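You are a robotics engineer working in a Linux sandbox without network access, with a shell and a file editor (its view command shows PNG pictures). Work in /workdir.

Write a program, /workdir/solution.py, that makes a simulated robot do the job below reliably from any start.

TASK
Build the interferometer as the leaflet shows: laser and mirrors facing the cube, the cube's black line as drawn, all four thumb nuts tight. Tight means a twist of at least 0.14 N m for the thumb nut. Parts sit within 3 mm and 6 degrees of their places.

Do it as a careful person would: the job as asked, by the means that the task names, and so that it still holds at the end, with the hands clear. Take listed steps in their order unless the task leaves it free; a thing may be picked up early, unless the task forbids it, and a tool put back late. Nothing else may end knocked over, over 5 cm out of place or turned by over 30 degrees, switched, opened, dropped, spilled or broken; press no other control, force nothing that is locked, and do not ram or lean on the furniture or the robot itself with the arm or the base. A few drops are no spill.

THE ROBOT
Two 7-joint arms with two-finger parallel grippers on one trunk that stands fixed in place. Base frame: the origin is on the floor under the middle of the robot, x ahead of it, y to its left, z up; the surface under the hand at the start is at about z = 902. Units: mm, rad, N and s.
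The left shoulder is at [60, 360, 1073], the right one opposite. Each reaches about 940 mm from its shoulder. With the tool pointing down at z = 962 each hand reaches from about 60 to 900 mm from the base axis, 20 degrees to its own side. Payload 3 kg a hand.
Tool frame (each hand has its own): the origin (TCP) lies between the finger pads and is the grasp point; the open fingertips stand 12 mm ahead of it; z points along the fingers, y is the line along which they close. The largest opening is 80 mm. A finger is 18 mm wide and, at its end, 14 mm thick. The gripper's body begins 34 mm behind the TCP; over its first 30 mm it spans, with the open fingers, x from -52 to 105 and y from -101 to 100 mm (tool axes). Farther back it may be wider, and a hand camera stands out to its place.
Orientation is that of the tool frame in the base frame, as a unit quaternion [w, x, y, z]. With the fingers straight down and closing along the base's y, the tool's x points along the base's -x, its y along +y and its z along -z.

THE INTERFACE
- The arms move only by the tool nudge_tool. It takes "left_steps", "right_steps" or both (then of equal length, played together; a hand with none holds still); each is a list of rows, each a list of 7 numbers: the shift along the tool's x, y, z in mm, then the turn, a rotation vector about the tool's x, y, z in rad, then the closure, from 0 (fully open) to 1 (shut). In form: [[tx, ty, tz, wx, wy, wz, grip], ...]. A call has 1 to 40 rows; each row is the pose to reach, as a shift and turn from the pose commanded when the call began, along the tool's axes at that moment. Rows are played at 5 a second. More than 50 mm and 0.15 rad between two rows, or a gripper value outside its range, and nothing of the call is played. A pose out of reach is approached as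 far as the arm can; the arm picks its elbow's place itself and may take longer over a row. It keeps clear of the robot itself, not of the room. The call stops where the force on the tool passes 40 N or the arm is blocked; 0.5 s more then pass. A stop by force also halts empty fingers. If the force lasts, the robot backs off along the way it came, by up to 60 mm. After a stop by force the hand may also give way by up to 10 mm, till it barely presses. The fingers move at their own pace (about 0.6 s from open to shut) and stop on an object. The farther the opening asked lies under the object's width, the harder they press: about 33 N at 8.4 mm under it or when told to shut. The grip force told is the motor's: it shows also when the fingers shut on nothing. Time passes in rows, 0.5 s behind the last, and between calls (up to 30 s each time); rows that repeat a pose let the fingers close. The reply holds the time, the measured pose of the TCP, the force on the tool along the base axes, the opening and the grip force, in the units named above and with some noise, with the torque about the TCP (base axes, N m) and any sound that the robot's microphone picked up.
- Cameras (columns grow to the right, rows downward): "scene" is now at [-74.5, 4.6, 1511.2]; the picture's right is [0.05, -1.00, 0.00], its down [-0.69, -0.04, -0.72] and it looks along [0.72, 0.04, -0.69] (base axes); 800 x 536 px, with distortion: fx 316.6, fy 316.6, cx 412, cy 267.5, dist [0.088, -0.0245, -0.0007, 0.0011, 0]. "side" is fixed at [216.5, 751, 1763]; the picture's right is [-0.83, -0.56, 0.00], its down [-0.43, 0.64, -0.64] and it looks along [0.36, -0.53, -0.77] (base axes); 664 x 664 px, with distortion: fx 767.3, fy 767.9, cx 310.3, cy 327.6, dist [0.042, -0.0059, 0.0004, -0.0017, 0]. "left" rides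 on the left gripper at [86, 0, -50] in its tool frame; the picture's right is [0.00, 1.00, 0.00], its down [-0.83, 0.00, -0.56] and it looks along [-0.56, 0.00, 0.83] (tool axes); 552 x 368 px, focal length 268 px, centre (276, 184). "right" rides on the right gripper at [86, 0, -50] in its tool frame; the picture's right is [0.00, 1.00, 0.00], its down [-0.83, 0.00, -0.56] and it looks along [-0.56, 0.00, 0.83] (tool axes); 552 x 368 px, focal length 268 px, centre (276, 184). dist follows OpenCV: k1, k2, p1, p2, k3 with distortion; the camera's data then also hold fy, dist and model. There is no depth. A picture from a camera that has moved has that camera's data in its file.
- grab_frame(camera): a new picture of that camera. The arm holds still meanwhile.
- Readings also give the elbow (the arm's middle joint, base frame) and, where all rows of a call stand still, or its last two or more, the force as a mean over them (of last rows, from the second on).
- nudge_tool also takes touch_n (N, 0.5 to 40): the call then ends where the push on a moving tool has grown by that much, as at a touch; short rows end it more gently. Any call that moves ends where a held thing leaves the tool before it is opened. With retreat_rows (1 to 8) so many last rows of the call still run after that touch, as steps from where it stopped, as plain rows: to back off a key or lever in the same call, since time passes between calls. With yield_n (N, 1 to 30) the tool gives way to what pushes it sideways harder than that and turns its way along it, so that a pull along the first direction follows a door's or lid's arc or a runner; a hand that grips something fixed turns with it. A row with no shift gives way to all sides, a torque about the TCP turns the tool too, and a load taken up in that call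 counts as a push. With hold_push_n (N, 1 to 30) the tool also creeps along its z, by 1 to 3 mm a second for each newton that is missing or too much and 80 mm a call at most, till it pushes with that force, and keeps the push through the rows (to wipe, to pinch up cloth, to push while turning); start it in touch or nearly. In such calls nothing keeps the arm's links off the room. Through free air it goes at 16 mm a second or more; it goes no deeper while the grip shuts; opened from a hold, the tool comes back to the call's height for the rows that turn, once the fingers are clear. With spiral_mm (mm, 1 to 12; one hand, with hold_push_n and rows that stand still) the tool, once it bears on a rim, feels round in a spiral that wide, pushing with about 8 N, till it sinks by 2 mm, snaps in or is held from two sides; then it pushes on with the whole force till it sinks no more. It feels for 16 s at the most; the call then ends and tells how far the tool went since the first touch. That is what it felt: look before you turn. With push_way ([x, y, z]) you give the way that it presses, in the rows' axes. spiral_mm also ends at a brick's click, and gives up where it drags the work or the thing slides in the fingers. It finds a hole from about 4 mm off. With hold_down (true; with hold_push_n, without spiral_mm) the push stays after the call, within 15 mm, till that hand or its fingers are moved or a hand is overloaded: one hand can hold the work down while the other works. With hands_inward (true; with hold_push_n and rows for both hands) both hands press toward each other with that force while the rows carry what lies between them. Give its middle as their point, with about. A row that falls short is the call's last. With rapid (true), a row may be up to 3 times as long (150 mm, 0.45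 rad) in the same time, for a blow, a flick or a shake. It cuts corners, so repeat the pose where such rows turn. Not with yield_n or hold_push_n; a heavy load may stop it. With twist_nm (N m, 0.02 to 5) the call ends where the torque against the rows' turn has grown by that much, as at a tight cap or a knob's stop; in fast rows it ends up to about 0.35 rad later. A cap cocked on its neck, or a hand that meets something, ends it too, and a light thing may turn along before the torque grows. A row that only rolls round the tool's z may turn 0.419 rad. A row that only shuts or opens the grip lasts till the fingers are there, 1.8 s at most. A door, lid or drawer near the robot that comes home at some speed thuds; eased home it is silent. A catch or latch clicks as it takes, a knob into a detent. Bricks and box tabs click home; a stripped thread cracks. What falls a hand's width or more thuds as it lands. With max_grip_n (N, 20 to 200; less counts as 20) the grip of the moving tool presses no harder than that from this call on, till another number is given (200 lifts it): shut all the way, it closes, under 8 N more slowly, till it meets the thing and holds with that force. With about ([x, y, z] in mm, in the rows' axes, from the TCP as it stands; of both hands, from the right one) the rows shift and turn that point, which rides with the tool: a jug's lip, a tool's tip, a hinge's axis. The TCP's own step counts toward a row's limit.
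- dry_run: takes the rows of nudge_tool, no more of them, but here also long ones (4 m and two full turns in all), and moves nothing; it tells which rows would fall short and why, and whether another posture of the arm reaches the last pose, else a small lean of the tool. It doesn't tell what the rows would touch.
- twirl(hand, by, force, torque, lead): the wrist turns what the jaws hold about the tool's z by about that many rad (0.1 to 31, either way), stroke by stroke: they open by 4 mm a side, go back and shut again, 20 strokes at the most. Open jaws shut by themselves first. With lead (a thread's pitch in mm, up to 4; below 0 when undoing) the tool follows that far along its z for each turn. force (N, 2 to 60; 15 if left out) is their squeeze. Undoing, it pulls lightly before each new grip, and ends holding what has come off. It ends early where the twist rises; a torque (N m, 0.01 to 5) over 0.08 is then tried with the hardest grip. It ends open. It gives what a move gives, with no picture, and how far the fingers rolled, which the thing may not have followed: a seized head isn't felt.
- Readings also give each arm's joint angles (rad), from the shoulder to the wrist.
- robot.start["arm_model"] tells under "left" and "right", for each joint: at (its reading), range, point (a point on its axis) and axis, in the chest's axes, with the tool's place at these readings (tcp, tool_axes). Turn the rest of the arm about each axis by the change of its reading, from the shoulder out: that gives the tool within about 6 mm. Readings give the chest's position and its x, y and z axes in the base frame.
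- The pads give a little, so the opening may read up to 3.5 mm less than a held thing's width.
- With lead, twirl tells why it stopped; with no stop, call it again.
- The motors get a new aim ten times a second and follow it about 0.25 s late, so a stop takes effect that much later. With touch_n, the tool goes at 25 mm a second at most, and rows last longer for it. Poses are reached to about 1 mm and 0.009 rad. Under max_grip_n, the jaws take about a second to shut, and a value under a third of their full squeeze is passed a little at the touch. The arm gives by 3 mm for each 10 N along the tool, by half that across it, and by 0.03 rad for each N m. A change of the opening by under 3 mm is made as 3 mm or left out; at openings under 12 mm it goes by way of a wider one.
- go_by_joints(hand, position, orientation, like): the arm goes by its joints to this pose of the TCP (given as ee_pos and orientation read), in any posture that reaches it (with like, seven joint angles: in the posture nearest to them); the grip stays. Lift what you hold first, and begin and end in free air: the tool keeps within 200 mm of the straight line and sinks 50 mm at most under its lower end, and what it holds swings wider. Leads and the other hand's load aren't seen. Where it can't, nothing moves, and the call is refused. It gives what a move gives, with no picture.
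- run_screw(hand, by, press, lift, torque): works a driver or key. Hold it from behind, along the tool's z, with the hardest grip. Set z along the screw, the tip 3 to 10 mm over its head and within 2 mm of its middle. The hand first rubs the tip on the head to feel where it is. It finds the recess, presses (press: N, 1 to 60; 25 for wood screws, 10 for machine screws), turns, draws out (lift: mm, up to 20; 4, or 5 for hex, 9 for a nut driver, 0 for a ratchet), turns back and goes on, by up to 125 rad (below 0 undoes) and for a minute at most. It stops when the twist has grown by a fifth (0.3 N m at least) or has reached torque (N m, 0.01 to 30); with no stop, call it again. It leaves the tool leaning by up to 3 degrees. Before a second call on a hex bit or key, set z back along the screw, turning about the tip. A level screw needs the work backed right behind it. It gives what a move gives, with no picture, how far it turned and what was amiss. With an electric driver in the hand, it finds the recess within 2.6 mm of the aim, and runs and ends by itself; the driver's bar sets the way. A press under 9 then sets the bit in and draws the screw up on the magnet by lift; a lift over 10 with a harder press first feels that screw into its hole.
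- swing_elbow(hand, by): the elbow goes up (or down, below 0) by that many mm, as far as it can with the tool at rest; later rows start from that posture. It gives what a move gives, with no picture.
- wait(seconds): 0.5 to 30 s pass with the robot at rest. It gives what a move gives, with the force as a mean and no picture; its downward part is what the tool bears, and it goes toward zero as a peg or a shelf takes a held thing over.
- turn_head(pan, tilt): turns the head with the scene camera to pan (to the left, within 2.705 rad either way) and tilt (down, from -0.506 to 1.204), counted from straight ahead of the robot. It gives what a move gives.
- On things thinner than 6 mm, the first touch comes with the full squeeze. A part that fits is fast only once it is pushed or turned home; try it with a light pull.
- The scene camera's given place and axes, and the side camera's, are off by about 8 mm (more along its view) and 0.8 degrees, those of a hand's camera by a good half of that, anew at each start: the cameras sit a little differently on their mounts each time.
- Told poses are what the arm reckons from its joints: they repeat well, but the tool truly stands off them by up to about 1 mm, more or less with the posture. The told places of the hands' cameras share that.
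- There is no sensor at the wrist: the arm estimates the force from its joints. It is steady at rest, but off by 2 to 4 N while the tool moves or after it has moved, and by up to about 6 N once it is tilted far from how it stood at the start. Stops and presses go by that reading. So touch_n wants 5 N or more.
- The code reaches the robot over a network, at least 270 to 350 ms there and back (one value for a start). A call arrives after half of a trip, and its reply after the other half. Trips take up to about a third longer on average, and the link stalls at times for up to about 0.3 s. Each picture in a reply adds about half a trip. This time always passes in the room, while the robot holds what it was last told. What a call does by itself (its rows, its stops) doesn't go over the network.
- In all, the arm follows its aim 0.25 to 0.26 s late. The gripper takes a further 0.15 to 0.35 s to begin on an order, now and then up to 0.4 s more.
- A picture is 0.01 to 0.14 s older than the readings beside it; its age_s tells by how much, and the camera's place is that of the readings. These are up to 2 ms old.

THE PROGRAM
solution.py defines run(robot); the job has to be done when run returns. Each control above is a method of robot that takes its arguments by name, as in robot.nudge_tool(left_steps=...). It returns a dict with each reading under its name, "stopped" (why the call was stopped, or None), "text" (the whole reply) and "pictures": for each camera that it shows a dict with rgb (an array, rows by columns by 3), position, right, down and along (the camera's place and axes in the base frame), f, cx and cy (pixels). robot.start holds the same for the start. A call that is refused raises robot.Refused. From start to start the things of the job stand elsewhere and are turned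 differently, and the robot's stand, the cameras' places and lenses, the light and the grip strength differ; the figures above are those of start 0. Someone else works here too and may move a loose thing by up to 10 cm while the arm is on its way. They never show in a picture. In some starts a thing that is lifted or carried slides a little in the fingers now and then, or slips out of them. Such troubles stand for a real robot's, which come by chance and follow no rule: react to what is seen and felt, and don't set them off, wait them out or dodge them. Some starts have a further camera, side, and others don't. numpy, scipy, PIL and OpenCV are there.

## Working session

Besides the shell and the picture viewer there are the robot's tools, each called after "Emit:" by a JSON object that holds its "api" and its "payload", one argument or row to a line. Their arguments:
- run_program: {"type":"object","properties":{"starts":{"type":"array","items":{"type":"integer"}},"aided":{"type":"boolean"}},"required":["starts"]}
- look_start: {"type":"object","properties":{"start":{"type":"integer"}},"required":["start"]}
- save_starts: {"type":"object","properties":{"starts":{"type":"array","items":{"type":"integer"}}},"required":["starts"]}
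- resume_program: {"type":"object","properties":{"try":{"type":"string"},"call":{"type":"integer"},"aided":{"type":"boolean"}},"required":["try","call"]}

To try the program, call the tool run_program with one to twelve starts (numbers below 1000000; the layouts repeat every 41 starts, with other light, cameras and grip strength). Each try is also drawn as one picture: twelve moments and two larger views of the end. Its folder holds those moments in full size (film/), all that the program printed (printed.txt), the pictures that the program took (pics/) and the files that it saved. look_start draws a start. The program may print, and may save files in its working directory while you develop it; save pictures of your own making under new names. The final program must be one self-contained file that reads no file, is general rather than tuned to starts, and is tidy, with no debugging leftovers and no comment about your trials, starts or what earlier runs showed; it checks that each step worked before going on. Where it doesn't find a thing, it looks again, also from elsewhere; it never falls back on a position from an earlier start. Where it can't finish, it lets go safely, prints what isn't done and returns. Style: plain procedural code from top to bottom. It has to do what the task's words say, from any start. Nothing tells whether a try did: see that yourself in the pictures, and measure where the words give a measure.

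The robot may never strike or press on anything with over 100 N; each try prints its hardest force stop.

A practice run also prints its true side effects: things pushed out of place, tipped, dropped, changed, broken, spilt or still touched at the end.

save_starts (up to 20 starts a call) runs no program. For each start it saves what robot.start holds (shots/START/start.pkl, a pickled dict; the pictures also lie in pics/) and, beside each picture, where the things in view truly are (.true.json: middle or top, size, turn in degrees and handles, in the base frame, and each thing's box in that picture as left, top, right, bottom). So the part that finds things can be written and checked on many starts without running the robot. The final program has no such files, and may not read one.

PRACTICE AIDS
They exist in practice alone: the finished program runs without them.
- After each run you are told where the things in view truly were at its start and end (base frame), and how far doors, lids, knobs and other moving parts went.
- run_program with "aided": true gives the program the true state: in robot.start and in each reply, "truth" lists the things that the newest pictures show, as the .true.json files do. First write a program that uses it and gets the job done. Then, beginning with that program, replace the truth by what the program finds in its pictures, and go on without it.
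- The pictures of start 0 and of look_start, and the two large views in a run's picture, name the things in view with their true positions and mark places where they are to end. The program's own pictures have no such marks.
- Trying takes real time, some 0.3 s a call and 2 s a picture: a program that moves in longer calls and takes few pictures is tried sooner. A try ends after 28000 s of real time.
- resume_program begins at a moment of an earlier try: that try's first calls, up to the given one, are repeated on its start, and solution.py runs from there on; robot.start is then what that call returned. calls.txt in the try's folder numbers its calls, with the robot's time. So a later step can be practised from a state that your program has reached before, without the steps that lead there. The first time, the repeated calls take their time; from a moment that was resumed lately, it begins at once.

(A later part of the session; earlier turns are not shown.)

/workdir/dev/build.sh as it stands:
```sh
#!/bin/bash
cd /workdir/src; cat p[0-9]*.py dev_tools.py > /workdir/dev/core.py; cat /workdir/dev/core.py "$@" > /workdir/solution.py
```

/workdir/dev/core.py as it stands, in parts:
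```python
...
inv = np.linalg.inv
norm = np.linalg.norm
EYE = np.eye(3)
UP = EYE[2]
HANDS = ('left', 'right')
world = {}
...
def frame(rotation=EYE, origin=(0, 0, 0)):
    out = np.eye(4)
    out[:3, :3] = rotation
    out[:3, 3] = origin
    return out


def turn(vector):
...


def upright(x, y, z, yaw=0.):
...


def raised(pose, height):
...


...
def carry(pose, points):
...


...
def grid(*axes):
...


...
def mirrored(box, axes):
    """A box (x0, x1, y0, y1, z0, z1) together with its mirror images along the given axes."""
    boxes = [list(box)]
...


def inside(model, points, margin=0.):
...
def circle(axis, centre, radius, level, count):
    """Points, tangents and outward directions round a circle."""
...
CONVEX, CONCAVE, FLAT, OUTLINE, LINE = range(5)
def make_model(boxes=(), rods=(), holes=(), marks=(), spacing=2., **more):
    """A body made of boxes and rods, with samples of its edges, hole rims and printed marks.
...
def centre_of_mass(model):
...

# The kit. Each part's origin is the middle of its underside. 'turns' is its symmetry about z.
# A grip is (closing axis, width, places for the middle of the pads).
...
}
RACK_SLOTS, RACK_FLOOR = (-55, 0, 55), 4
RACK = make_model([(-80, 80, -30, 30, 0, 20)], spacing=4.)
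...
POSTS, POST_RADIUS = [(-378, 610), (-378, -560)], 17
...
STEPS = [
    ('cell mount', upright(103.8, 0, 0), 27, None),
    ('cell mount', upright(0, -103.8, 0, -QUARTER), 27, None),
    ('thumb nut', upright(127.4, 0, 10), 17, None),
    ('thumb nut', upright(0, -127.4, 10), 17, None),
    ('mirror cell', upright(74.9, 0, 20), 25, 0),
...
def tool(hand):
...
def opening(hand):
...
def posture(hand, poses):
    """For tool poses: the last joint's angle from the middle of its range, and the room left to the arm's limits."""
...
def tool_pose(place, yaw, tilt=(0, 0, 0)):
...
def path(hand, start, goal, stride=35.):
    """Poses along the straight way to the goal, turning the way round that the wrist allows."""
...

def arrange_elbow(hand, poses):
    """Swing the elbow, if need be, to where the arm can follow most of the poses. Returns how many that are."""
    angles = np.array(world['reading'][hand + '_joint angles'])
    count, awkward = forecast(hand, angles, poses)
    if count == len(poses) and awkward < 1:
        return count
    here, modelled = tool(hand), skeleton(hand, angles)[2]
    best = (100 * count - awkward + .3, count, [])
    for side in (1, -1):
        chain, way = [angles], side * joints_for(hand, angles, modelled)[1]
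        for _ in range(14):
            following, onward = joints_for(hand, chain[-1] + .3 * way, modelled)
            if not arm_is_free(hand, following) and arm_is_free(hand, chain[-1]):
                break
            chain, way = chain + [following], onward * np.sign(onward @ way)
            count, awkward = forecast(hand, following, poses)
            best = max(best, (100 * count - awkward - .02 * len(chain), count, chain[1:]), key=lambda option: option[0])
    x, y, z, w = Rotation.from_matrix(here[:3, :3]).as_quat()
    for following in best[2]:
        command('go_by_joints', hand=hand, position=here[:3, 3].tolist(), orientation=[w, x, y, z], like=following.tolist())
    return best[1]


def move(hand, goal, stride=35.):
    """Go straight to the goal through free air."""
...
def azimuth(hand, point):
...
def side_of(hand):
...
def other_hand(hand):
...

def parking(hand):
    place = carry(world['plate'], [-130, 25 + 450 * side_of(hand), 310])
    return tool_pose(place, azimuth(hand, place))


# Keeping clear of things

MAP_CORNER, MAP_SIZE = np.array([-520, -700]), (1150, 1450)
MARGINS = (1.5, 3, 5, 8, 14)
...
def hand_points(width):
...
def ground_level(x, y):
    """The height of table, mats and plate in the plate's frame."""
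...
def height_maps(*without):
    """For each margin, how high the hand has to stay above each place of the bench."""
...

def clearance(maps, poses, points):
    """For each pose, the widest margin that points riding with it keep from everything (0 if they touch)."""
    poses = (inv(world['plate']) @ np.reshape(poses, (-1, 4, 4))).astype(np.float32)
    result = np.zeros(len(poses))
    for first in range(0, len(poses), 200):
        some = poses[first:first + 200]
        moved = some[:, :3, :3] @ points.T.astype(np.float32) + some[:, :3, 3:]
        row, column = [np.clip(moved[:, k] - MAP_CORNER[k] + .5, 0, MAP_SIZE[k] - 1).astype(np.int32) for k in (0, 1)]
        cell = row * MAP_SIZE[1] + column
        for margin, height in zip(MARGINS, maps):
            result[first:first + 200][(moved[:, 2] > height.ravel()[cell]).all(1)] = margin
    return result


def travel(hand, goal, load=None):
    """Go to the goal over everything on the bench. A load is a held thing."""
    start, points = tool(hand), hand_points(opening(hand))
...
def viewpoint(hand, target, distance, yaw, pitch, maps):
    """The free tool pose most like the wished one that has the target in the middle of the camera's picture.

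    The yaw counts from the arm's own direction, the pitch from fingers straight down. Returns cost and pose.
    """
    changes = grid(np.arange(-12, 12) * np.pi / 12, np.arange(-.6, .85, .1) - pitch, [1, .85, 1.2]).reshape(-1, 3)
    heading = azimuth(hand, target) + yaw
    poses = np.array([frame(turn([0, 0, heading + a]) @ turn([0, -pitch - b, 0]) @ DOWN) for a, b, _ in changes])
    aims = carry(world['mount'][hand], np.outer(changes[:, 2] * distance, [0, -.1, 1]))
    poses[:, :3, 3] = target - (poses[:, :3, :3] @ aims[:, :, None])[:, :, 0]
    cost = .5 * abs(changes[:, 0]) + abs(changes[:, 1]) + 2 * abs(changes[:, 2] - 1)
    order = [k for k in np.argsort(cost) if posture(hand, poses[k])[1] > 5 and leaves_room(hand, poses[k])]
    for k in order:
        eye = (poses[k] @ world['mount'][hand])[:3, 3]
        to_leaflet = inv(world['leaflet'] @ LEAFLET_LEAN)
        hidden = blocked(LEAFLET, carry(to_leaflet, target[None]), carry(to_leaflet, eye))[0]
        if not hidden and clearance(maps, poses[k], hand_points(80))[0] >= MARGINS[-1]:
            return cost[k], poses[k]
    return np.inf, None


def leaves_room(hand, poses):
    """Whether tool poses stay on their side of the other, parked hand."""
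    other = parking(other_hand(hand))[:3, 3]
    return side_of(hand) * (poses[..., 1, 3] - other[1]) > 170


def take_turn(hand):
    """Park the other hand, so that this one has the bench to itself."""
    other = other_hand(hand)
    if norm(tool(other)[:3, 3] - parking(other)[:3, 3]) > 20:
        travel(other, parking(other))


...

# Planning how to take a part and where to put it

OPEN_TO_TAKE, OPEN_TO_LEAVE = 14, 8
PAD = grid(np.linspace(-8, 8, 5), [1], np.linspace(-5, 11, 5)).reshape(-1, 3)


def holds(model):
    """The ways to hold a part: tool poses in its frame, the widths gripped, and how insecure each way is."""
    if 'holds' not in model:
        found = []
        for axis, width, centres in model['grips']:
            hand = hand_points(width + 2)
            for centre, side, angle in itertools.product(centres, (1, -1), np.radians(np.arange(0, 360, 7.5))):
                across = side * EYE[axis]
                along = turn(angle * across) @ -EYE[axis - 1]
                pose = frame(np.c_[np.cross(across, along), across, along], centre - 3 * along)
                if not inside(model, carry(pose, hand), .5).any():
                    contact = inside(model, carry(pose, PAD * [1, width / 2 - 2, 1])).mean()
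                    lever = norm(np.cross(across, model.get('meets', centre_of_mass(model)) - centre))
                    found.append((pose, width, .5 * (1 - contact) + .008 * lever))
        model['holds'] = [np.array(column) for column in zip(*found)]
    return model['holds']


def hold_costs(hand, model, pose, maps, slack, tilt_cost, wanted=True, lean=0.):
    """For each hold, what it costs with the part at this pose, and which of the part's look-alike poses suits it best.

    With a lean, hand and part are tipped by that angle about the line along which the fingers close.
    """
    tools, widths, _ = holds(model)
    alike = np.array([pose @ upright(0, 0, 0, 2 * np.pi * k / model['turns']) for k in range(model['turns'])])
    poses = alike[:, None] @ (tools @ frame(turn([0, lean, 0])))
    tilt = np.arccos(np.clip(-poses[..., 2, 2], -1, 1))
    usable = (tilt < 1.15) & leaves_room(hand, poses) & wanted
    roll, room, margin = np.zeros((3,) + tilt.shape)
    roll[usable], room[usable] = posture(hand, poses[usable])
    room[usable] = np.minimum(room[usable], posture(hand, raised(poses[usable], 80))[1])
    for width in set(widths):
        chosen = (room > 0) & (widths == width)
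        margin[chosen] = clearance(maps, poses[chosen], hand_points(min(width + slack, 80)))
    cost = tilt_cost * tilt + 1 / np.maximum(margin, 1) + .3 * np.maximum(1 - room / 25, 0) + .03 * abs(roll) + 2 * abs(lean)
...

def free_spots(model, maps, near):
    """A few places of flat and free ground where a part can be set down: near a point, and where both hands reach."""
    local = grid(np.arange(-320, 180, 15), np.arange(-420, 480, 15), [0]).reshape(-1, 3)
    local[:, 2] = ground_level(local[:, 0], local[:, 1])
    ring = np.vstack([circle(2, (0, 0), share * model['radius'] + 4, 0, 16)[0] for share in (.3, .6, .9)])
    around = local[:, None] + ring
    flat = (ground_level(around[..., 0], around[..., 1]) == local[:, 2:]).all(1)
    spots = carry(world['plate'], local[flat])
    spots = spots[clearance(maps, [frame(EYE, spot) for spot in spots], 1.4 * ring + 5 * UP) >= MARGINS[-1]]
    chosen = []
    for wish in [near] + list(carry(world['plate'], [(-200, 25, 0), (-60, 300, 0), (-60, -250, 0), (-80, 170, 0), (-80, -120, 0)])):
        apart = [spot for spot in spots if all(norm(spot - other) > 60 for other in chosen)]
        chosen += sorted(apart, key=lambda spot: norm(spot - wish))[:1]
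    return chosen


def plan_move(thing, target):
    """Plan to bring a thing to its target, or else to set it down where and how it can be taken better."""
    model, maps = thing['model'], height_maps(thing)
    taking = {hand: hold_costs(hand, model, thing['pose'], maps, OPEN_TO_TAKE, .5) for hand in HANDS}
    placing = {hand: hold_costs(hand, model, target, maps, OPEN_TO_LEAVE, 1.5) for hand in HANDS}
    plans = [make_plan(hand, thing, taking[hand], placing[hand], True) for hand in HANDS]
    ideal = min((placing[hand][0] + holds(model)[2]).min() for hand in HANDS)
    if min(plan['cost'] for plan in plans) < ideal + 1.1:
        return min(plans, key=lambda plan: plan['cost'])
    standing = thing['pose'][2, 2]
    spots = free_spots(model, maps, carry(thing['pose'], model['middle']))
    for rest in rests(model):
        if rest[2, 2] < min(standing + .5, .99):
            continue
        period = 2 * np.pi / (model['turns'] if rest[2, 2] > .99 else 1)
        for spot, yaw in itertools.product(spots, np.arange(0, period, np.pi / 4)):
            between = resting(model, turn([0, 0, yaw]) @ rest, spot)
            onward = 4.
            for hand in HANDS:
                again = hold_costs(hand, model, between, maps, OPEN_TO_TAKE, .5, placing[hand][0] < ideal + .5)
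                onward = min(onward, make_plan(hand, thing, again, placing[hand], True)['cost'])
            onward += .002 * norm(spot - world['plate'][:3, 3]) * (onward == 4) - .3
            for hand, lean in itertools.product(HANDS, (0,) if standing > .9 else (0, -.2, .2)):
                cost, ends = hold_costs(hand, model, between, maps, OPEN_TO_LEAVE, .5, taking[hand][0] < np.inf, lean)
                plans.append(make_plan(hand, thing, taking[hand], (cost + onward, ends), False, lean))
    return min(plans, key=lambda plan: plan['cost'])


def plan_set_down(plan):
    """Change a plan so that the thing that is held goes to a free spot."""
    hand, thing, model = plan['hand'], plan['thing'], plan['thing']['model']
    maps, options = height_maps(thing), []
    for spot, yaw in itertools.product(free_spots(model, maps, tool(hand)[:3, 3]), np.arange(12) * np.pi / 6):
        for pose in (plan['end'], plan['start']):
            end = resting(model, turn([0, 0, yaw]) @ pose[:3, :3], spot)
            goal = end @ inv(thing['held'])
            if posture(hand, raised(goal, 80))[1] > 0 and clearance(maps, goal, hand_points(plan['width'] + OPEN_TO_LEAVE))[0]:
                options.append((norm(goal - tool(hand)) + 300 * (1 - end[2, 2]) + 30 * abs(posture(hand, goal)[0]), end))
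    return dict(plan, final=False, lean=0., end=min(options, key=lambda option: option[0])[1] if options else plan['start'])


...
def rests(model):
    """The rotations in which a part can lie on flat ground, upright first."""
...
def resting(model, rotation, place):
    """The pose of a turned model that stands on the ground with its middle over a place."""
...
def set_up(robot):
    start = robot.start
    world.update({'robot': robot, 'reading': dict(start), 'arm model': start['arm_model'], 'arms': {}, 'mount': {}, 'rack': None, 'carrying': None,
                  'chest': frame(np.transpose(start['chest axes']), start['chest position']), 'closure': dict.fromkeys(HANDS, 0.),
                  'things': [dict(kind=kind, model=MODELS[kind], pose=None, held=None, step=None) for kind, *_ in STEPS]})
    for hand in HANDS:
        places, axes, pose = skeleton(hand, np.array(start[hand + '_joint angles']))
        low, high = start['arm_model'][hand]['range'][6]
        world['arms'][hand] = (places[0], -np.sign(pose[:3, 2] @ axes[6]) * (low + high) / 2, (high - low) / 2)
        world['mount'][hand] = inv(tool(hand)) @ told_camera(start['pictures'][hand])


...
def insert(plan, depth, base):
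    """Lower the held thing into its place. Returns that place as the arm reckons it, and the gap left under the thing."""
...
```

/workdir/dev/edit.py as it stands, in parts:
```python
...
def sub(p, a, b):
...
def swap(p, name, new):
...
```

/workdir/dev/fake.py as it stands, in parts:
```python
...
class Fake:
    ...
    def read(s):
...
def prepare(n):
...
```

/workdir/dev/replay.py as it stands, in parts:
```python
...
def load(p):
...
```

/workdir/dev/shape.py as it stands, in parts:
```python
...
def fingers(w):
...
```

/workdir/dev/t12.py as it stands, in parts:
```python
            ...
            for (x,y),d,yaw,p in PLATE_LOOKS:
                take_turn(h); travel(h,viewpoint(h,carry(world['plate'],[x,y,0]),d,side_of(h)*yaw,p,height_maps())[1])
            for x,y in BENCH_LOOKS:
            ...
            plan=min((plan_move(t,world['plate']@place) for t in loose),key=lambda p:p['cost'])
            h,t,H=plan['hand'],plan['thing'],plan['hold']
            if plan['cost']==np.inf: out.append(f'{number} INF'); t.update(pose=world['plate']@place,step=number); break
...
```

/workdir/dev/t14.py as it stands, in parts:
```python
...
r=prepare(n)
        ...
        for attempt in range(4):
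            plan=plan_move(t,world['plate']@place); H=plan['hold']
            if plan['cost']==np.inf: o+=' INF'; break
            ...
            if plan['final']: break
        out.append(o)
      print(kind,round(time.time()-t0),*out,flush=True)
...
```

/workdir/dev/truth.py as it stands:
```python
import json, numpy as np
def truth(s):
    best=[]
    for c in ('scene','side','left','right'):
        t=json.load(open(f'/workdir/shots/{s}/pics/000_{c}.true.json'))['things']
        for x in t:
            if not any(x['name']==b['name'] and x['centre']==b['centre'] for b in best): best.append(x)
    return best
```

View /workdir/v/a.png

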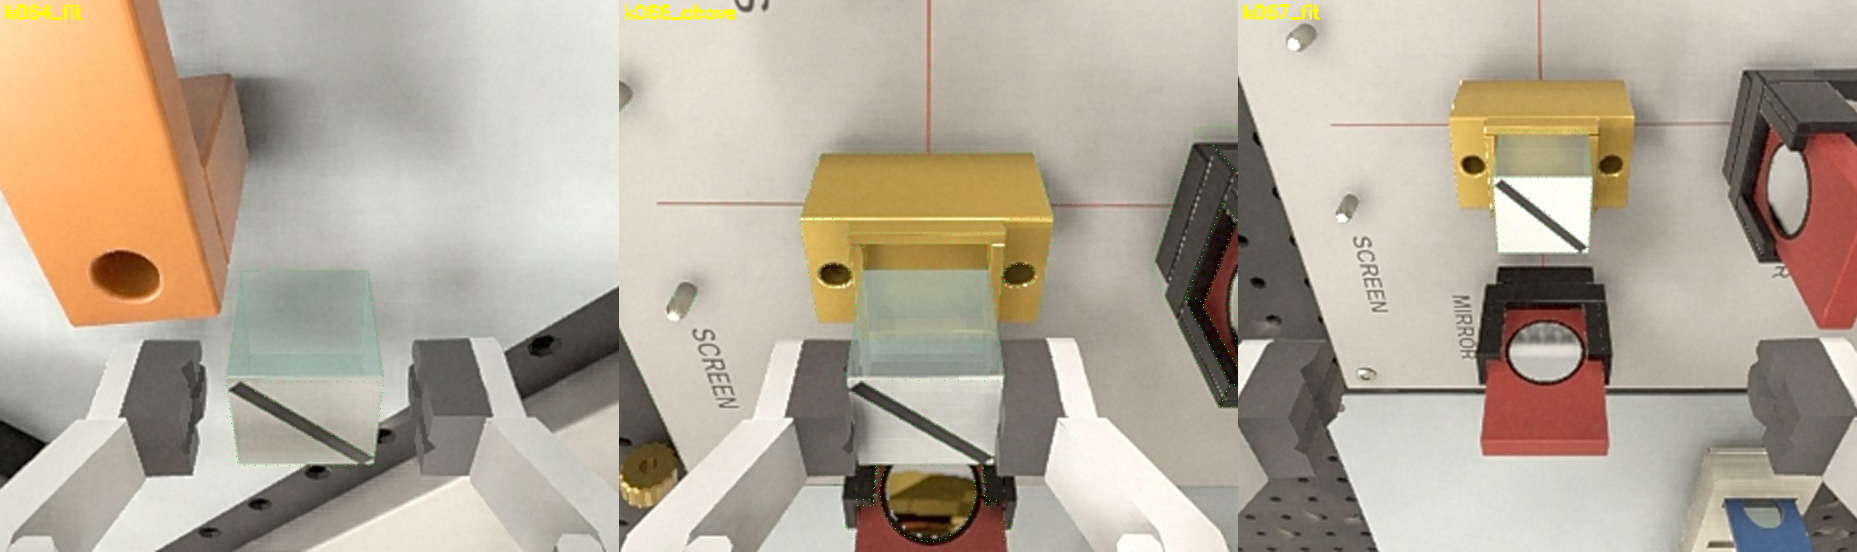

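```bash
cd /workdir; cat > /tmp/e2.py <<'EOF'
import sys,re; sys.path.insert(0,'/workdir/dev')
from edit import *
s=open('/workdir/src/p2.py').read()
i=s.index('# The kit.'); j=s.index('RACK_SLOTS, RACK_FLOOR')
s=s[:i]+'''# The kit. Each part's origin is the middle of its underside. 'turns' is its symmetry about z. A 'marked' part has
# faces that differ only in their marks. A grip is a closing axis and the box that can be pinched along it.

def through(places, top, radius=3.5):
    return [(2, place, radius, level, side) for place in places for level, side in ((0, -1), (top, 1))]


def make_cell(colour, turns, optic_sides):
    body = (-4.5, 4.5, -20, 20, 0, 54)
    return make_model([body], holes=[(0, (0, 20), 13.5, 4.5 * side, side) for side in optic_sides],
                      colour=colour, turns=turns, marked=True, grips=[(0, body[:4] + (38, 54)), (0, body[:4] + (0, 4)), (1, body)])


CUBE = (-12.7, 12.7, -12.7, 12.7, 0, 25.4)
TRIANGLE = [(14, -8.3, 28), (14, 8.3, 28), (28.4, 0, 28)]
MODELS = {
    'cell mount': make_model(
        [(-20, 37.4, -19.8, 19.8, 0, 10), (-37.5, -20, -23.8, 23.8, 0, 19.7), (-23.9, -20, -20.6, 20.6, 19.7, 45)]
        + mirrored((-37.5, -20, 20.6, 23.8, 19.7, 45), [1]) + mirrored((-37.5, -34, 15.4, 20.6, 19.7, 45), [1]),
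        [(0, (-13.9, 37), 4.8, -20, -11), (0, (13.8, 25), 4.8, -20, -11)], through([(-4.4, 0), (23.6, 0)], 10),
        colour='black', turns=1, meets=(23.6, 0, 0),
        grips=[(1, (-37.5, -20, -24, 24, 0, 45)), (1, (-5, 37, -20, 20, 0, 10)), (0, (-37.7, -19.7, -24, 24, 10, 45)),
               (2, (-5, 37, -20, 20, 0, 10))]),
    'lens holder': make_model(
        [(-11.8, 11.8, -23.85, 23.85, 0, 20)] + mirrored((-8.85, 8.85, 20.6, 23.85, 20, 45), [1])
        + mirrored((5.1, 8.85, 15.3, 20.6, 20, 45), [0, 1]), holes=through([(0, -14), (0, 14)], 20),
        colour='black', turns=2,
        grips=[(1, (-9, 9, -24, 24, 0, 45)), (0, (-12, 12, -24, 24, 0, 20)), (0, (-9, 9, -24, 24, 30, 45))]),
    'prism table': make_model(
        [(-16.4, 16.4, -27, 27, 0, 27.3)] + mirrored((13.5, 16.3, -16.3, 16.3, 27.3, 32), [0])
        + mirrored((-13.5, 13.5, 13.5, 16.3, 27.3, 32), [1]), holes=through([(0, -21), (0, 21)], 27.3),
        colour='brass', turns=2, grips=[(0, (-16.5, 16.5, -27, 27, 0, 32)), (1, (-16.5, 16.5, -27, 27, 0, 27))]),
    'splitter cube': make_model(
        [CUBE], marks=[((-11 + side, -11 - side, 25.4), (11 + side, 11 - side, 25.4), UP, FLAT) for side in (-1.05, 1.05)],
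        colour='white', turns=2, marked=True, grips=[(axis, CUBE) for axis in range(3)]),
    'viewing screen': make_model(
        [(-40, 40, -12, 12, 0, 11.5), (-26, 26, -2, 2, 11.5, 68)], holes=through([(-32.5, 0), (32.5, 0)], 11.5),
        colour='white', turns=2,
        grips=[(1, (-26, 26, -2, 2, 25, 68)), (0, (-26, 26, -2, 2, 20, 68)), (1, (-40, 40, -12, 12, 0, 11.5))]),
    'laser riser': make_model(
        [(-35.9, 35.9, -29.5, 29.5, 0, 26.1)] + mirrored((33, 35.9, -17.5, 17.5, 26.1, 31), [0])
        + mirrored((14.3, 33, 14.75, 17.5, 26.1, 31), [0, 1]), holes=through([(0, -23.5), (0, 23.5)], 26.1),
        colour='slate', turns=2, grips=[(1, (-36, 36, -29.5, 29.5, 0, 26)), (0, (-36, 36, -29.5, 29.5, 0, 26))]),
    'laser head': make_model(
        [(-31.8, 31.8, -13.7, 13.7, 0, 28)], [(0, (0, 14), 6.8, 31.8, 39.5)],
        marks=[(TRIANGLE[k - 1], TRIANGLE[k], UP, FLAT) for k in range(3)], colour='green', turns=1, marked=True,
        grips=[(1, (-32, 32, -14, 14, 0, 28)), (2, (-32, 32, -14, 14, 0, 28)), (0, (-31.8, 39.5, -6, 6, 8, 20))]),
    'clamp bridge': make_model(
        [(-8.8, 8.8, -30.9, 30.9, 28.5, 36)] + mirrored((-8.8, 8.8, 15.8, 30.9, 0, 28.5), [1]),
        holes=through([(0, -23.5), (0, 23.5)], 36), colour='orange', turns=2,
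        grips=[(1, (-9, 9, -31, 31, 0, 36)), (0, (-9, 9, -31, 31, 0, 36))]),
    'thumb nut': make_model(
        rods=[(2, (0, 0), 6.5, 0, 9), (2, (0, 0), 10.6, 9, 21)], holes=through([(0, 0)], 21, 3), spacing=1.5,
        colour='brass', turns=24, thread=6, grips=[(1, (-5, 5, -11, 11, 9, 21))]),
    'mirror cell': make_cell('red', 1, [-1]),
    'lens cell': make_cell('blue', 2, [-1, 1]),
}
'''+s[j:]
open('/workdir/src/p2.py','w').write(s)

swap('p5','clearance','''
def clearance(maps, poses, points):
    """For each pose, the widest margin that points riding with it keep from everything (0 if they touch)."""
    poses = (inv(world['plate']) @ np.reshape(poses, (-1, 4, 4))).astype(np.float32)
    result = np.full(len(poses), float(MARGINS[0]))
    for some, margins in ((points[::17], MARGINS[:1]), (points, MARGINS)):
        left = np.flatnonzero(result)
        result[:] = 0
        for chosen in np.array_split(left, len(left) * len(some) // 100000 + 1):
            moved = poses[chosen, :3, :3] @ some.T.astype(np.float32) + poses[chosen, :3, 3:]
            row, column = [np.clip(moved[:, k] - int(MAP_CORNER[k]) + .5, 0, MAP_SIZE[k] - 1).astype(np.int32) for k in (0, 1)]
            cell = row * MAP_SIZE[1] + column
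            for margin, height in zip(margins, maps):
                result[chosen[(moved[:, 2] > height.ravel()[cell]).all(1)]] = margin
    return result
''')
swap('p5','travel','''
def routes(hand, start, goal, loaded):
    """Ways to the goal as lists of stops, short ones first. With a load, those that keep off the placed parts count as short."""
    built = [thing['pose'][:2, 3] for thing in world['things'] if loaded and thing['step'] is not None]
    found = []
    for lift, *pulls in [(None, 0, 0), *itertools.product((0, 30, 70, 130), *[(0, 50, 120, 220, -70)] * 2)]:
        stops = [start, goal]
        for end, pull in zip((start, goal), pulls if lift is not None else ()):
            way = azimuth(hand, end[:3, 3])
            rise = max(start[2, 3], goal[2, 3]) + lift - end[2, 3]
            stops.insert(-1, upright(-pull * np.cos(way), -pull * np.sin(way), rise) @ end)
        cost = -1 if lift is None else 2 * lift + abs(pulls[0]) + abs(pulls[1])
        for a, b in zip(stops, stops[1:] if built else ()):
            track = np.linspace(a[:2, 3], b[:2, 3], 30)
            cost += 5 * norm(track[-1] - track[0]) * (norm(track[:, None] - built, axis=2).min(1) < 65).mean()
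        found.append((cost, stops))
    return [stops for _, stops in sorted(found, key=lambda item: item[0])]


def travel(hand, goal, load=None):
    """Go to the goal over everything on the bench. A load is a held thing, which gets room to slide in the fingers."""
    start, points = tool(hand), hand_points(opening(hand))
    if load:
        outline = carry(load['held'], load['model']['edges'][::2, :3])
        points = np.vstack([points, outline, outline - 22 * start[2, :3]])
    maps = height_maps(load)
    best = (0, None)
    for stops in routes(hand, start, goal, bool(load)):
        poses = np.vstack([path(hand, a, b, 12.) for a, b in zip(stops, stops[1:])])
        if posture(hand, poses)[1].min() < min(0, *posture(hand, np.array([start, goal]))[1]) - 3:
            continue
        from_ends = np.minimum(*[norm((poses - end)[:, :3] @ [[100, 0], [0, 100], [0, 0], [1, 1]], axis=1).max(1) for end in (start, goal)])
        worst = (clearance(maps, poses, points) + np.maximum(MARGINS[-1] - from_ends / 3, 0)).min()
        if worst > best[0]:
            best = (worst, stops)
        if worst >= MARGINS[-1]:
            break
    if best[1] is None:
        raise RuntimeError(f'no free way for the {hand} hand')
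    for previous, stop in zip(best[1], best[1][1:]):
        if not np.allclose(previous, stop, atol=.01):
            move(hand, stop, 16. if load else 40.)
''')
swap('p5','leaves_room','''
def leaves_room(hand, poses):
    """Whether the hand and wrist at tool poses stay on their side of the other, parked arm."""
    other = other_hand(hand)
    way = azimuth(other, parking(other)[:3, 3])
    across = side_of(hand) * np.array([-np.sin(way), np.cos(way), 0])
    distance = (poses[..., :3, 3] - world['arms'][other][0]) @ across
    return np.minimum(distance + 40, distance - 250 * poses[..., :3, 2] @ across) > 240
''')
swap('p5','take_turn','''
def park(hand):
    if norm(tool(hand)[:3, 3] - parking(hand)[:3, 3]) > 20:
        travel(hand, parking(hand))
        arrange_elbow(hand, [parking(hand)], .3)
''')
s=open('/workdir/src/p5.py').read(); open('/workdir/src/p5.py','w').write(s.replace('take_turn(hand)','park(other_hand(hand))'))
s=open('/workdir/src/p8.py').read(); open('/workdir/src/p8.py','w').write(s.replace('take_turn(hand)','park(other_hand(hand))'))
swap('p4','parking','''
def parking(hand):
    """Where the idle hand waits: high up and as far out as the bench's corner post allows."""
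    shoulder, side = world['arms'][hand][0], side_of(hand)
    post = carry(world['plate'], [*POSTS[hand == 'right'], 0])
    way = side * min(.15, side * azimuth(hand, post) - np.arcsin(min(128 / norm((post - shoulder)[:2]), 1)))
    return tool_pose(shoulder + [450 * np.cos(way), 450 * np.sin(way), 160], way)
''')
sub('p4', "def arrange_elbow(hand, poses):", "def arrange_elbow(hand, poses, tolerance=1.):")
sub('p4', "awkward < 1:", "awkward < tolerance:")
sub('p4', "(100 * count - awkward + .3, count, [])", "(100 * count - awkward + .3 * tolerance, count, [])")

s=open('/workdir/src/p6.py').read()
i=s.index('def free_spots('); j=s.index('def plan_move('); k=s.index('def plan_set_down(')
s='''# Planning how to take a part and where to put it

OPEN_TO_TAKE, OPEN_TO_LEAVE = 14, 8
PAD = grid(np.linspace(-8, 8, 9), [1], np.linspace(-5, 11, 9)).reshape(-1, 3)


def pad_places(model, axis, box, reach):
    """Places for the middle of the pads: all over a grip, and where the fingertips just clear the ground on any side."""
    ranges = []
    for k, (low, high) in enumerate(box):
        count = 0 if k == axis else int(np.ceil((high - low - 4) / 20))
        values = list((low + high) / 2 + np.arange(-count, count + 1) * (high - low - 4) / max(2 * count, 1))
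        for value in (model['corners'][:, k].min() + reach[k], model['corners'][:, k].max() - reach[k]):
            values += [value] * bool(k != axis and low - 8 < value < high + 8)
        ranges.append(values)
    return grid(*ranges).reshape(-1, 3)


def holds(model):
    """The ways to hold a part: tool poses in its frame, the widths gripped, and how insecure each way is."""
    if 'holds' not in model:
        found = []
        for (axis, box), side, angle in itertools.product(model['grips'], (1, -1), np.radians(np.arange(0, 360, 7.5))):
            box = np.reshape(box, (3, 2))
            width, across = box[axis, 1] - box[axis, 0], side * EYE[axis]
            along = turn(angle * across) @ -EYE[axis - 1]
            rotation = np.c_[np.cross(across, along), across, along]
            hand, pads = hand_points(width + 2) @ rotation.T, [PAD * [1, way * (width / 2 - 2), 1] @ rotation.T for way in (1, -1)]
            for centre in pad_places(model, axis, box, 2.6 + 9 * abs(along) + 9.5 * abs(rotation[:, 0])):
                origin = centre - 3 * along
                contact = min(inside(model, pad + origin).mean() for pad in pads)
                near = hand[norm(hand + origin - model['middle'], axis=1) < model['radius'] + 1] if contact > .1 else None
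                if near is not None and not inside(model, near + origin, .5).any():
                    lever = norm(np.cross(across, model.get('meets', centre_of_mass(model)) - centre))
                    found.append((frame(rotation, origin), width, .06 / contact + .3 * (1 - contact) + .008 * lever))
        model['holds'] = [np.array(column) for column in zip(*found)]
    return model['holds']


def hold_costs(hand, model, pose, maps, slack, tilt_cost, lean=0.):
    """For each hold, what it costs with the part at this pose, and which of the part's look-alike poses suits it best.

    With a lean, hand and part are tipped by that angle about the line along which the fingers close.
    """
    tools, widths, _ = holds(model)
    alike = np.array([pose @ upright(0, 0, 0, 2 * np.pi * k / model['turns']) for k in range(model['turns'])])
    tools = tools @ frame(turn([0, lean, 0]))
    tilts = np.arccos(np.clip(-alike[:, 2, :3] @ tools[:, :3, 2].T, -1, 1))
    i, k = np.nonzero((tilts < 1.35) & (abs(alike[:, 2, :3] @ tools[:, :3, 1].T) < .42))
    poses = alike[i] @ tools[k]
    roll, room = posture(hand, poses)
    room = np.minimum(room, posture(hand, raised(poses, 80))[1]) * leaves_room(hand, poses)
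    margin = np.zeros(len(poses))
    for width in set(widths):
        chosen = (room > 0) & (widths[k] == width)
        margin[chosen] = clearance(maps, poses[chosen], hand_points(min(width + slack, 80)))
    cost = tilt_cost * tilts[i, k] + 1 / np.maximum(margin, 1) + .3 * np.maximum(1 - room / 25, 0) + .03 * abs(roll) + 2 * abs(lean)
    for failed in world['failures'][hand]:
        cost += .4 * (norm((poses - failed)[:, :3] * [100, 100, 100, 1], axis=(1, 2)) < 50)
    costs = np.full(tilts.shape, np.inf)
    costs[i, k] = np.where(margin > 0, cost, np.inf)
    return costs.min(0), alike, costs.argmin(0)


def steadiness(model, rest):
    """The angle by which a resting part can be tipped before it falls over."""
    corners = (model['corners'] - centre_of_mass(model)) @ rest.T
    feet = corners[corners[:, 2] < corners[:, 2].min() + 1]
    return np.arctan2((feet @ circle(2, (0, 0), 1, 0, 16)[0].T).max(0).min(), -corners[:, 2].min())


def free_spots(model, maps, near):
    """A few places of flat ground with room round them, near a point and where both hands reach."""
    local = grid(np.arange(-320, 180, 15), np.arange(-420, 480, 15), [0]).reshape(-1, 3)
    local[:, 2] = ground_level(local[:, 0], local[:, 1])
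    ring = np.vstack([circle(2, (0, 0), share * model['radius'] + 4, 0, 16)[0] for share in (.3, .6, .9)])
    around = local[:, None] + ring
    flat = (ground_level(around[..., 0], around[..., 1]) == local[:, 2:]).all(1)
    spots = carry(world['plate'], local[flat])
    poses = [frame(EYE, spot) for spot in spots]
    free = clearance(maps, poses, 1.4 * ring + 5 * UP) >= MARGINS[-1]
    crowding = sum(clearance(maps, poses, circle(2, (0, 0), radius, 16, 40)[0]) < MARGINS[-1] for radius in (60, 85, 110))
    chosen = []
    for wish in [near] + list(carry(world['plate'], [(-200, 25, 0), (-100, 300, 0), (-100, -250, 0), (-150, 170, 0), (-150, -120, 0)])):
        cost = np.where(free, norm(spots - wish, axis=1) + 45 * crowding, np.inf)
        if free.any():
            chosen.append(spots[cost.argmin()])
            free &= norm(spots - chosen[-1], axis=1) > 70
    return chosen


def stages(thing, maps, any_way_up):
    """Poses in which a thing can be set down on the way, each with the leans from which it falls into that pose."""
    model, found = thing['model'], []
    spots = free_spots(model, maps, carry(thing['pose'], model['middle']))
    for rest in rests(model) if any_way_up else [EYE]:
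        steady = steadiness(model, rest)
        yaws = np.arange(0, 2 * np.pi / (model['turns'] if abs(rest[2, 2]) > .99 else 1), np.pi / 4)
        if steady > .12 and rest[2, 2] > thing['pose'][2, 2] - .5:
            leans = (0., -.2, .2) if any_way_up and steady > .33 else (0.,)
            found += [(resting(model, turn([0, 0, yaw]) @ rest, spot), leans) for spot in spots for yaw in yaws]
    return found


def plan_move(thing, target, any_way_up=False, without=None):
    """Plan to bring a thing to its target, or else the first of several moves that get it there.

    With no target, any other place will do.
    """
    model, maps = thing['model'], height_maps(thing, without)
    tools, widths, insecure = holds(model)
    taking = {hand: hold_costs(hand, model, thing['pose'], maps, OPEN_TO_TAKE, .5) for hand in HANDS}
    ends = [(hand, None, 0., hold_costs(hand, model, target, maps, OPEN_TO_LEAVE, 1.5)) for hand in HANDS if target is not None]
    direct = min([(taking[hand][0] + leaving[0] + insecure).min() for hand, _, _, leaving in ends], default=np.inf)
    ideal = min([(leaving[0] + insecure).min() for *_, leaving in ends], default=0)
    places = []
    if direct > ideal + 1.1 and min(taking[hand][0].min() for hand in HANDS) < np.inf:
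        places = stages(thing, maps, any_way_up or thing['pose'][2, 2] < .9)
    for (n, (pose, leans)), hand in itertools.product(enumerate(places), HANDS):
        ends += [(hand, n, lean, hold_costs(hand, model, pose, maps, OPEN_TO_TAKE, .5, lean)) for lean in leans]
    to_go = {n: np.inf if target is not None else 300 / (1 + norm((pose - thing['pose'])[:2, 3])) for n, (pose, _) in enumerate(places)}
    to_go[None] = 0.
    for _ in range(4):
        onward = {hand: np.min([leaving[0] + to_go[n] for by, n, _, leaving in ends if by == hand] + [insecure + np.inf], 0) for hand in HANDS}
        for hand, n, lean, again in ends:
            if n is not None and not lean:
                to_go[n] = min(to_go[n], (again[0] + insecure + onward[hand]).min())
    best = dict(cost=np.inf)
    for hand, n, lean, leaving in ends:
        cost = taking[hand][0] + insecure + leaving[0] + to_go[n]
        k = cost.argmin()
        if cost[k] < best['cost']:
            start, end = [alike[choice[k]] for _, alike, choice in (taking[hand], leaving)]
            best = dict(cost=cost[k], hand=hand, thing=thing, hold=tools[k], width=widths[k], start=start, end=end, lean=lean, final=n is None)
    return best


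'''+s[k:]
open('/workdir/src/p6.py','w').write(s)
sub('p8', "'rack': None, 'carrying': None,\n", "'rack': None, 'carrying': None,\n                  'failures': {hand: [] for hand in HANDS},\n")
EOF
python /tmp/e2.py && dev/build.sh; sed -i 's/take_turn(h)/park(other_hand(h))/g' dev/t12.py; sed -i "s/out.append(o)/out.append(o+' c%.1f'%plan['cost'])/; s/; H=plan\['hold'\]$/; H=plan.get('hold')/" dev/t14.py; sed -i "s/h,t,H=plan\['hand'\],plan\['thing'\],plan\['hold'\]/h,t,H=plan.get('hand'),plan.get('thing',loose[0]),plan.get('hold')/" dev/t12.py
cd /tmp/w; export OMP_NUM_THREADS=1; python - <<'EOF'
import sys,time; sys.path.insert(0,'/workdir/dev')
from core import *
for k,m in MODELS.items():
    t=time.time(); n=len(holds(m)[0]); print(k,n,round(time.time()-t,1),[(np.round(r[2],1).tolist(),round(float(steadiness(m,r)),2)) for r in rests(m)])
EOF
```

```text
cell mount 5860 5.6 [([0.0, 0.0, 1.0], 1.18), ([-0.5, -0.1, -0.9], 0.42), ([-0.1, 1.0, 0.0], 0.52), ([1.0, 0.0, 0.0], 0.53), ([-0.1, -1.0, 0.0], 0.52)]
lens holder 7066 2.1 [([0.0, 0.0, 1.0], 0.88), ([1.0, 0.0, 0.0], 0.75), ([0.0, 0.0, -1.0], 0.4), ([0.0, 1.0, 0.0], 0.54)]
prism table 9224 2.0 [([0.0, 0.0, 1.0], 0.98), ([1.0, 0.0, 0.0], 0.87), ([0.0, 1.0, 0.0], 0.53), ([0.0, 0.0, -1.0], 0.83)]
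splitter cube 14112 2.0 [([0.0, 0.0, 1.0], 0.87), ([0.0, 1.0, 0.0], 0.87), ([-1.0, 0.0, 0.0], 0.87), ([0.0, 0.0, -1.0], 0.87)]
viewing screen 5686 2.5 [([0.0, 0.0, 1.0], 0.87), ([-0.0, 1.0, -0.2], 0.93), ([1.0, 0.0, -0.2], 0.27), ([0.0, 0.0, -1.0], 0.14)]
laser riser 9556 3.3 [([0.0, 0.0, 1.0], 1.21), ([0.0, 1.0, 0.0], 0.58), ([1.0, 0.0, 0.0], 0.49), ([0.0, 0.0, -1.0], 0.95)]
laser head 11060 2.9 [([0.0, 0.0, 1.0], 0.94), ([1.0, 0.0, 0.0], 0.45), ([0.0, -1.0, 0.0], 0.96), ([0.0, 1.0, 0.0], 0.96), ([0.0, 0.0, -1.0], 0.94), ([-1.0, 0.0, 0.0], 0.18)]
clamp bridge 7008 1.6 [([0.0, 0.0, 1.0], 0.62), ([1.0, 0.0, 0.0], 1.18), ([0.0, -1.0, 0.0], 0.36), ([0.0, 0.0, -1.0], 0.75)]
thumb nut 2400 0.6 [([0.0, 0.0, 1.0], 0.48), ([-0.6, 0.6, 0.4], 0.14), ([-0.7, 0.7, -0.0], 0.39), ([0.0, 0.0, -1.0], 0.9)]
mirror cell 5664 1.1 [([0.0, 0.0, 1.0], 0.3), ([0.0, 1.0, 0.0], 0.45), ([-1.0, 0.0, 0.0], 1.39), ([1.0, 0.0, 0.0], 1.39), ([0.0, -1.0, 0.0], 0.45), ([0.0, 0.0, -1.0], 0.3)]
lens cell 5664 1.1 [([0.0, 0.0, 1.0], 0.3), ([0.0, 1.0, 0.0], 0.45), ([-1.0, 0.0, 0.0], 1.39), ([0.0, 0.0, -1.0], 0.3)]
```

```bash
cd /workdir; sed -i 's/if steady > .12 and/if steady > .2 and/' src/p6.py; dev/build.sh; cd /tmp/w; export OMP_NUM_THREADS=1; (timeout 570 python /workdir/dev/t12.py 0 1 2 3 4 5 6 7 14 > a.txt 2>&1 &) ; timeout 570 python /workdir/dev/t14.py 1; cat a.txt
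```

```text
cell mount 138 [[-0.5 -0.1 -0.9]] INF cinf [[-0.1  1.   0. ]] 4/4 60/30! c2.3 [[1. 0. 0.]] 0/0 68/23 0/0! c0.6 [[-0.1 -1.   0. ]] 38/52 0/0! c0.6
thumb nut 88 [[-0.6  0.6  0.4]] 51/15 0/0! c0.6 [[-0.7  0.7 -0. ]] 0/0 INF cinf [[ 0.  0. -1.]] 0/0 52/38L 52/38L 0/0! c0.6
mirror cell 127 [[0. 1. 0.]] 52/38 0/0! c0.4 [[-1.  0.  0.]] 8/8 30/60 0/0! c0.4 [[1. 0. 0.]] 0/0 30/60 0/0! c0.4 [[ 0. -1.  0.]] 30/60 0/0! c0.4 [[ 0.  0. -1.]] 30/60 30/60 0/0! c0.4
prism table 159 [[1. 0. 0.]] 0/0 38/52! c2.4 [[0. 1. 0.]] 0/0 38/52! c2.2 [[ 0.  0. -1.]] 0/0 30/60 38/52! c2.2
0 (585, -37) 68s calls 224 joints 0+2 bad 0 ['6l c2.1 38/38']
1 (635, -87) 52s calls 238 joints 0+5 bad 0 ['6l c2.5 30/30', '9l* c1.9 15/15']
2 (585, -37) 49s calls 219 joints 2+2 bad 0 ['6r c2.2 38/38']
3 (685, 113) 85s calls 264 joints 4+24 bad 0 ['0l c1.2 15/15', '4r* c0.7 0/0', '6r c2.1 38/38', '11r* c1.0 0/0', '12r* c1.6 23/23', '14r c1.4 15/15']
4 (635, -87) 49s calls 210 joints 0+0 bad 0 ['6l c2.2 38/38', '7 INF']
5 (685, -37) 63s calls 248 joints 0+3 bad 0 ['2r c1.2 15/15', '6l c2.7 45/45', '12r* c2.0 38/38', '13l* c1.1 23/22']
6 (585, -37) 48s calls 231 joints 0+7 bad 0 ['6l c2.1 38/38', '9l c1.4 8/8']
7 (685, 13) 51s calls 233 joints 0+10 bad 0 ['2r c1.4 23/23', '6l c2.3 38/38', '8l c1.5 15/15', '9l* c2.2 30/30', '11r c1.4 22/22']
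14 (685, -87) 44s calls 208 joints 2+2 bad 0 ['6l c2.0 38/38', '12 INF']
```

```bash
cd /workdir; python - <<'EOF'
import sys; sys.path.insert(0,'dev')
from truth import truth
print([(t['name'],t['centre'],t['yaw']) for t in truth(4) if t['centre'][0]>720 ])
print([(t['name'],t['centre'],t['yaw']) for t in truth(14) if t['centre'][0]>760 and t['centre'][1]<0])
import cv2,numpy as np
a=cv2.imread('shots/4/pics/000_side.png'); b=cv2.imread('shots/14/pics/000_side.png')
cv2.imwrite('v/a.png',np.hstack([a[100:560],b[100:560]]))
EOF
```

```text
[('mirror cell', [721.0, -368.0, 933.0], -95.0), ('lens cell', [726.0, -313.0, 933.0], -95.0), ('splitter cube', [929.0, 261.0, 913.0], 112.0), ('viewing screen', [722.0, 428.0, 934.0], 45.0), ('clamp bridge', [758.0, 184.0, 920.0], 3.0)]
[('mirror cell', [808.0, -366.0, 933.0], -89.0), ('mirror cell', [809.0, -421.0, 933.0], -89.0), ('lens cell', [806.0, -311.0, 933.0], -89.0), ('thumb nut', [919.0, -307.0, 910.0], -163.0)]
```

View /workdir/v/a.png

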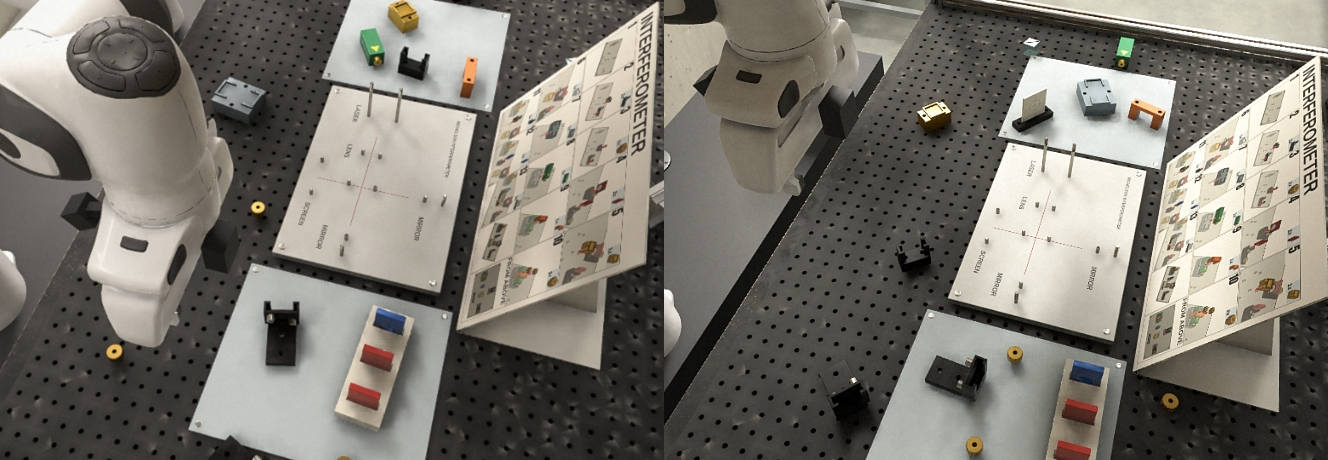

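```bash
cd /workdir/dev; cat > t17.py <<'EOF'
from fake import *
for n,kind,x,number in ((4,'splitter cube',929,7),(14,'thumb nut',919,12)):
    r=prepare(n)
    t=[t for t in world['things'] if t['kind']==kind and t['pose'] is not None and abs(t['pose'][0,3]-x)<5][0]; m=t['model']
    for o,s in zip(world['things'][:number],STEPS):
        if o is not t: o['pose']=world['plate']@s[1]
    h='left' if t['pose'][1,3]>0 else 'right'
    tools,widths,ins=holds(m)
    for label,without in [('all',None)]+[(o['kind'],o) for o in world['things'] if o['pose'] is not None and o is not t and norm((o['pose']-t['pose'])[:2,3])<200]:
        c=hold_costs(h,m,t['pose'],height_maps(t,without),14,.5)[0]; print(n,label,c.min(),np.isfinite(c).sum())
    P=np.array([t['pose']@upright(0,0,0,2*np.pi*k/m['turns']) for k in range(m['turns'])])[:,None]@tools
    P=P[(P[...,2,2]<-.2)&(abs(P[...,2,1])<.4)]
    room=np.minimum(posture(h,P)[1],posture(h,raised(P,80))[1]); cl=clearance(height_maps(t),P,hand_points(39))
    print('clear',(cl>0).sum(),'best room of clear',room[cl>0].max(), 'reachable',(room>0).sum(), 'leaves',leaves_room(h,P[room>0]).sum())
    k=np.where(cl>0,room,-999).argmax(); print(P[k][:3].round(2),posture(h,P[k]))
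    for k in np.argsort(-room)[:int((room>0).sum())][::max(1,int((room>0).sum())//6)]: print(P[k][:3,2].round(2),P[k][:3,0].round(2),room[k].round())
EOF
cd /tmp/w; OMP_NUM_THREADS=1 python /workdir/dev/t17.py
```

```text
4 all inf 0
4 clamp bridge inf 0
clear 878 best room of clear -10.042350172991064 reachable 1194 leaves 1194
[[  0.23  -0.93   0.3  924.1 ]
 [ -0.56  -0.37  -0.74 273.13]
 [  0.79   0.    -0.61 920.18]] (array(2.36), array(-10.04))
[ 0.9   0.36 -0.26] [0.24 0.1  0.97] 28.0
[ 0.56  0.23 -0.79] [-0.74 -0.3  -0.61] 19.0
[ 0.66  0.26 -0.71] [0.66 0.26 0.71] 17.0
[ 0.8   0.32 -0.5 ] [-0.46 -0.19 -0.87] 14.0
[ 0.74  0.3  -0.61] [-0.56 -0.23 -0.79] 12.0
[ 0.56  0.23 -0.79] [0.74 0.3  0.61] 11.0
14 all inf 0
14 lens cell 1.3674008362141514 4
clear 44 best room of clear -72.76987225367077 reachable 3826 leaves 3826
[[   0.03   -1.     -0.02  919.16]
 [  -0.87   -0.03    0.5  -311.5 ]
 [  -0.5     0.     -0.87  921.1 ]] (array(0.95), array(-65.66))
[ 0.66  0.71 -0.26] [0.18 0.19 0.97] 38.0
[ 0.58 -0.54 -0.61] [ 0.45 -0.42  0.79] 27.0
[ 0.54  0.58 -0.61] [0.42 0.45 0.79] 21.0
[ 0.42  0.26 -0.87] [-0.73 -0.46 -0.5 ] 15.0
[ 0.41  0.76 -0.5 ] [-0.23 -0.44 -0.87] 8.0
[ 0.92  0.28 -0.26] [0.25 0.08 0.97] 4.0
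[ 0.88  0.27 -0.38] [0.37 0.11 0.92] 0.0
```

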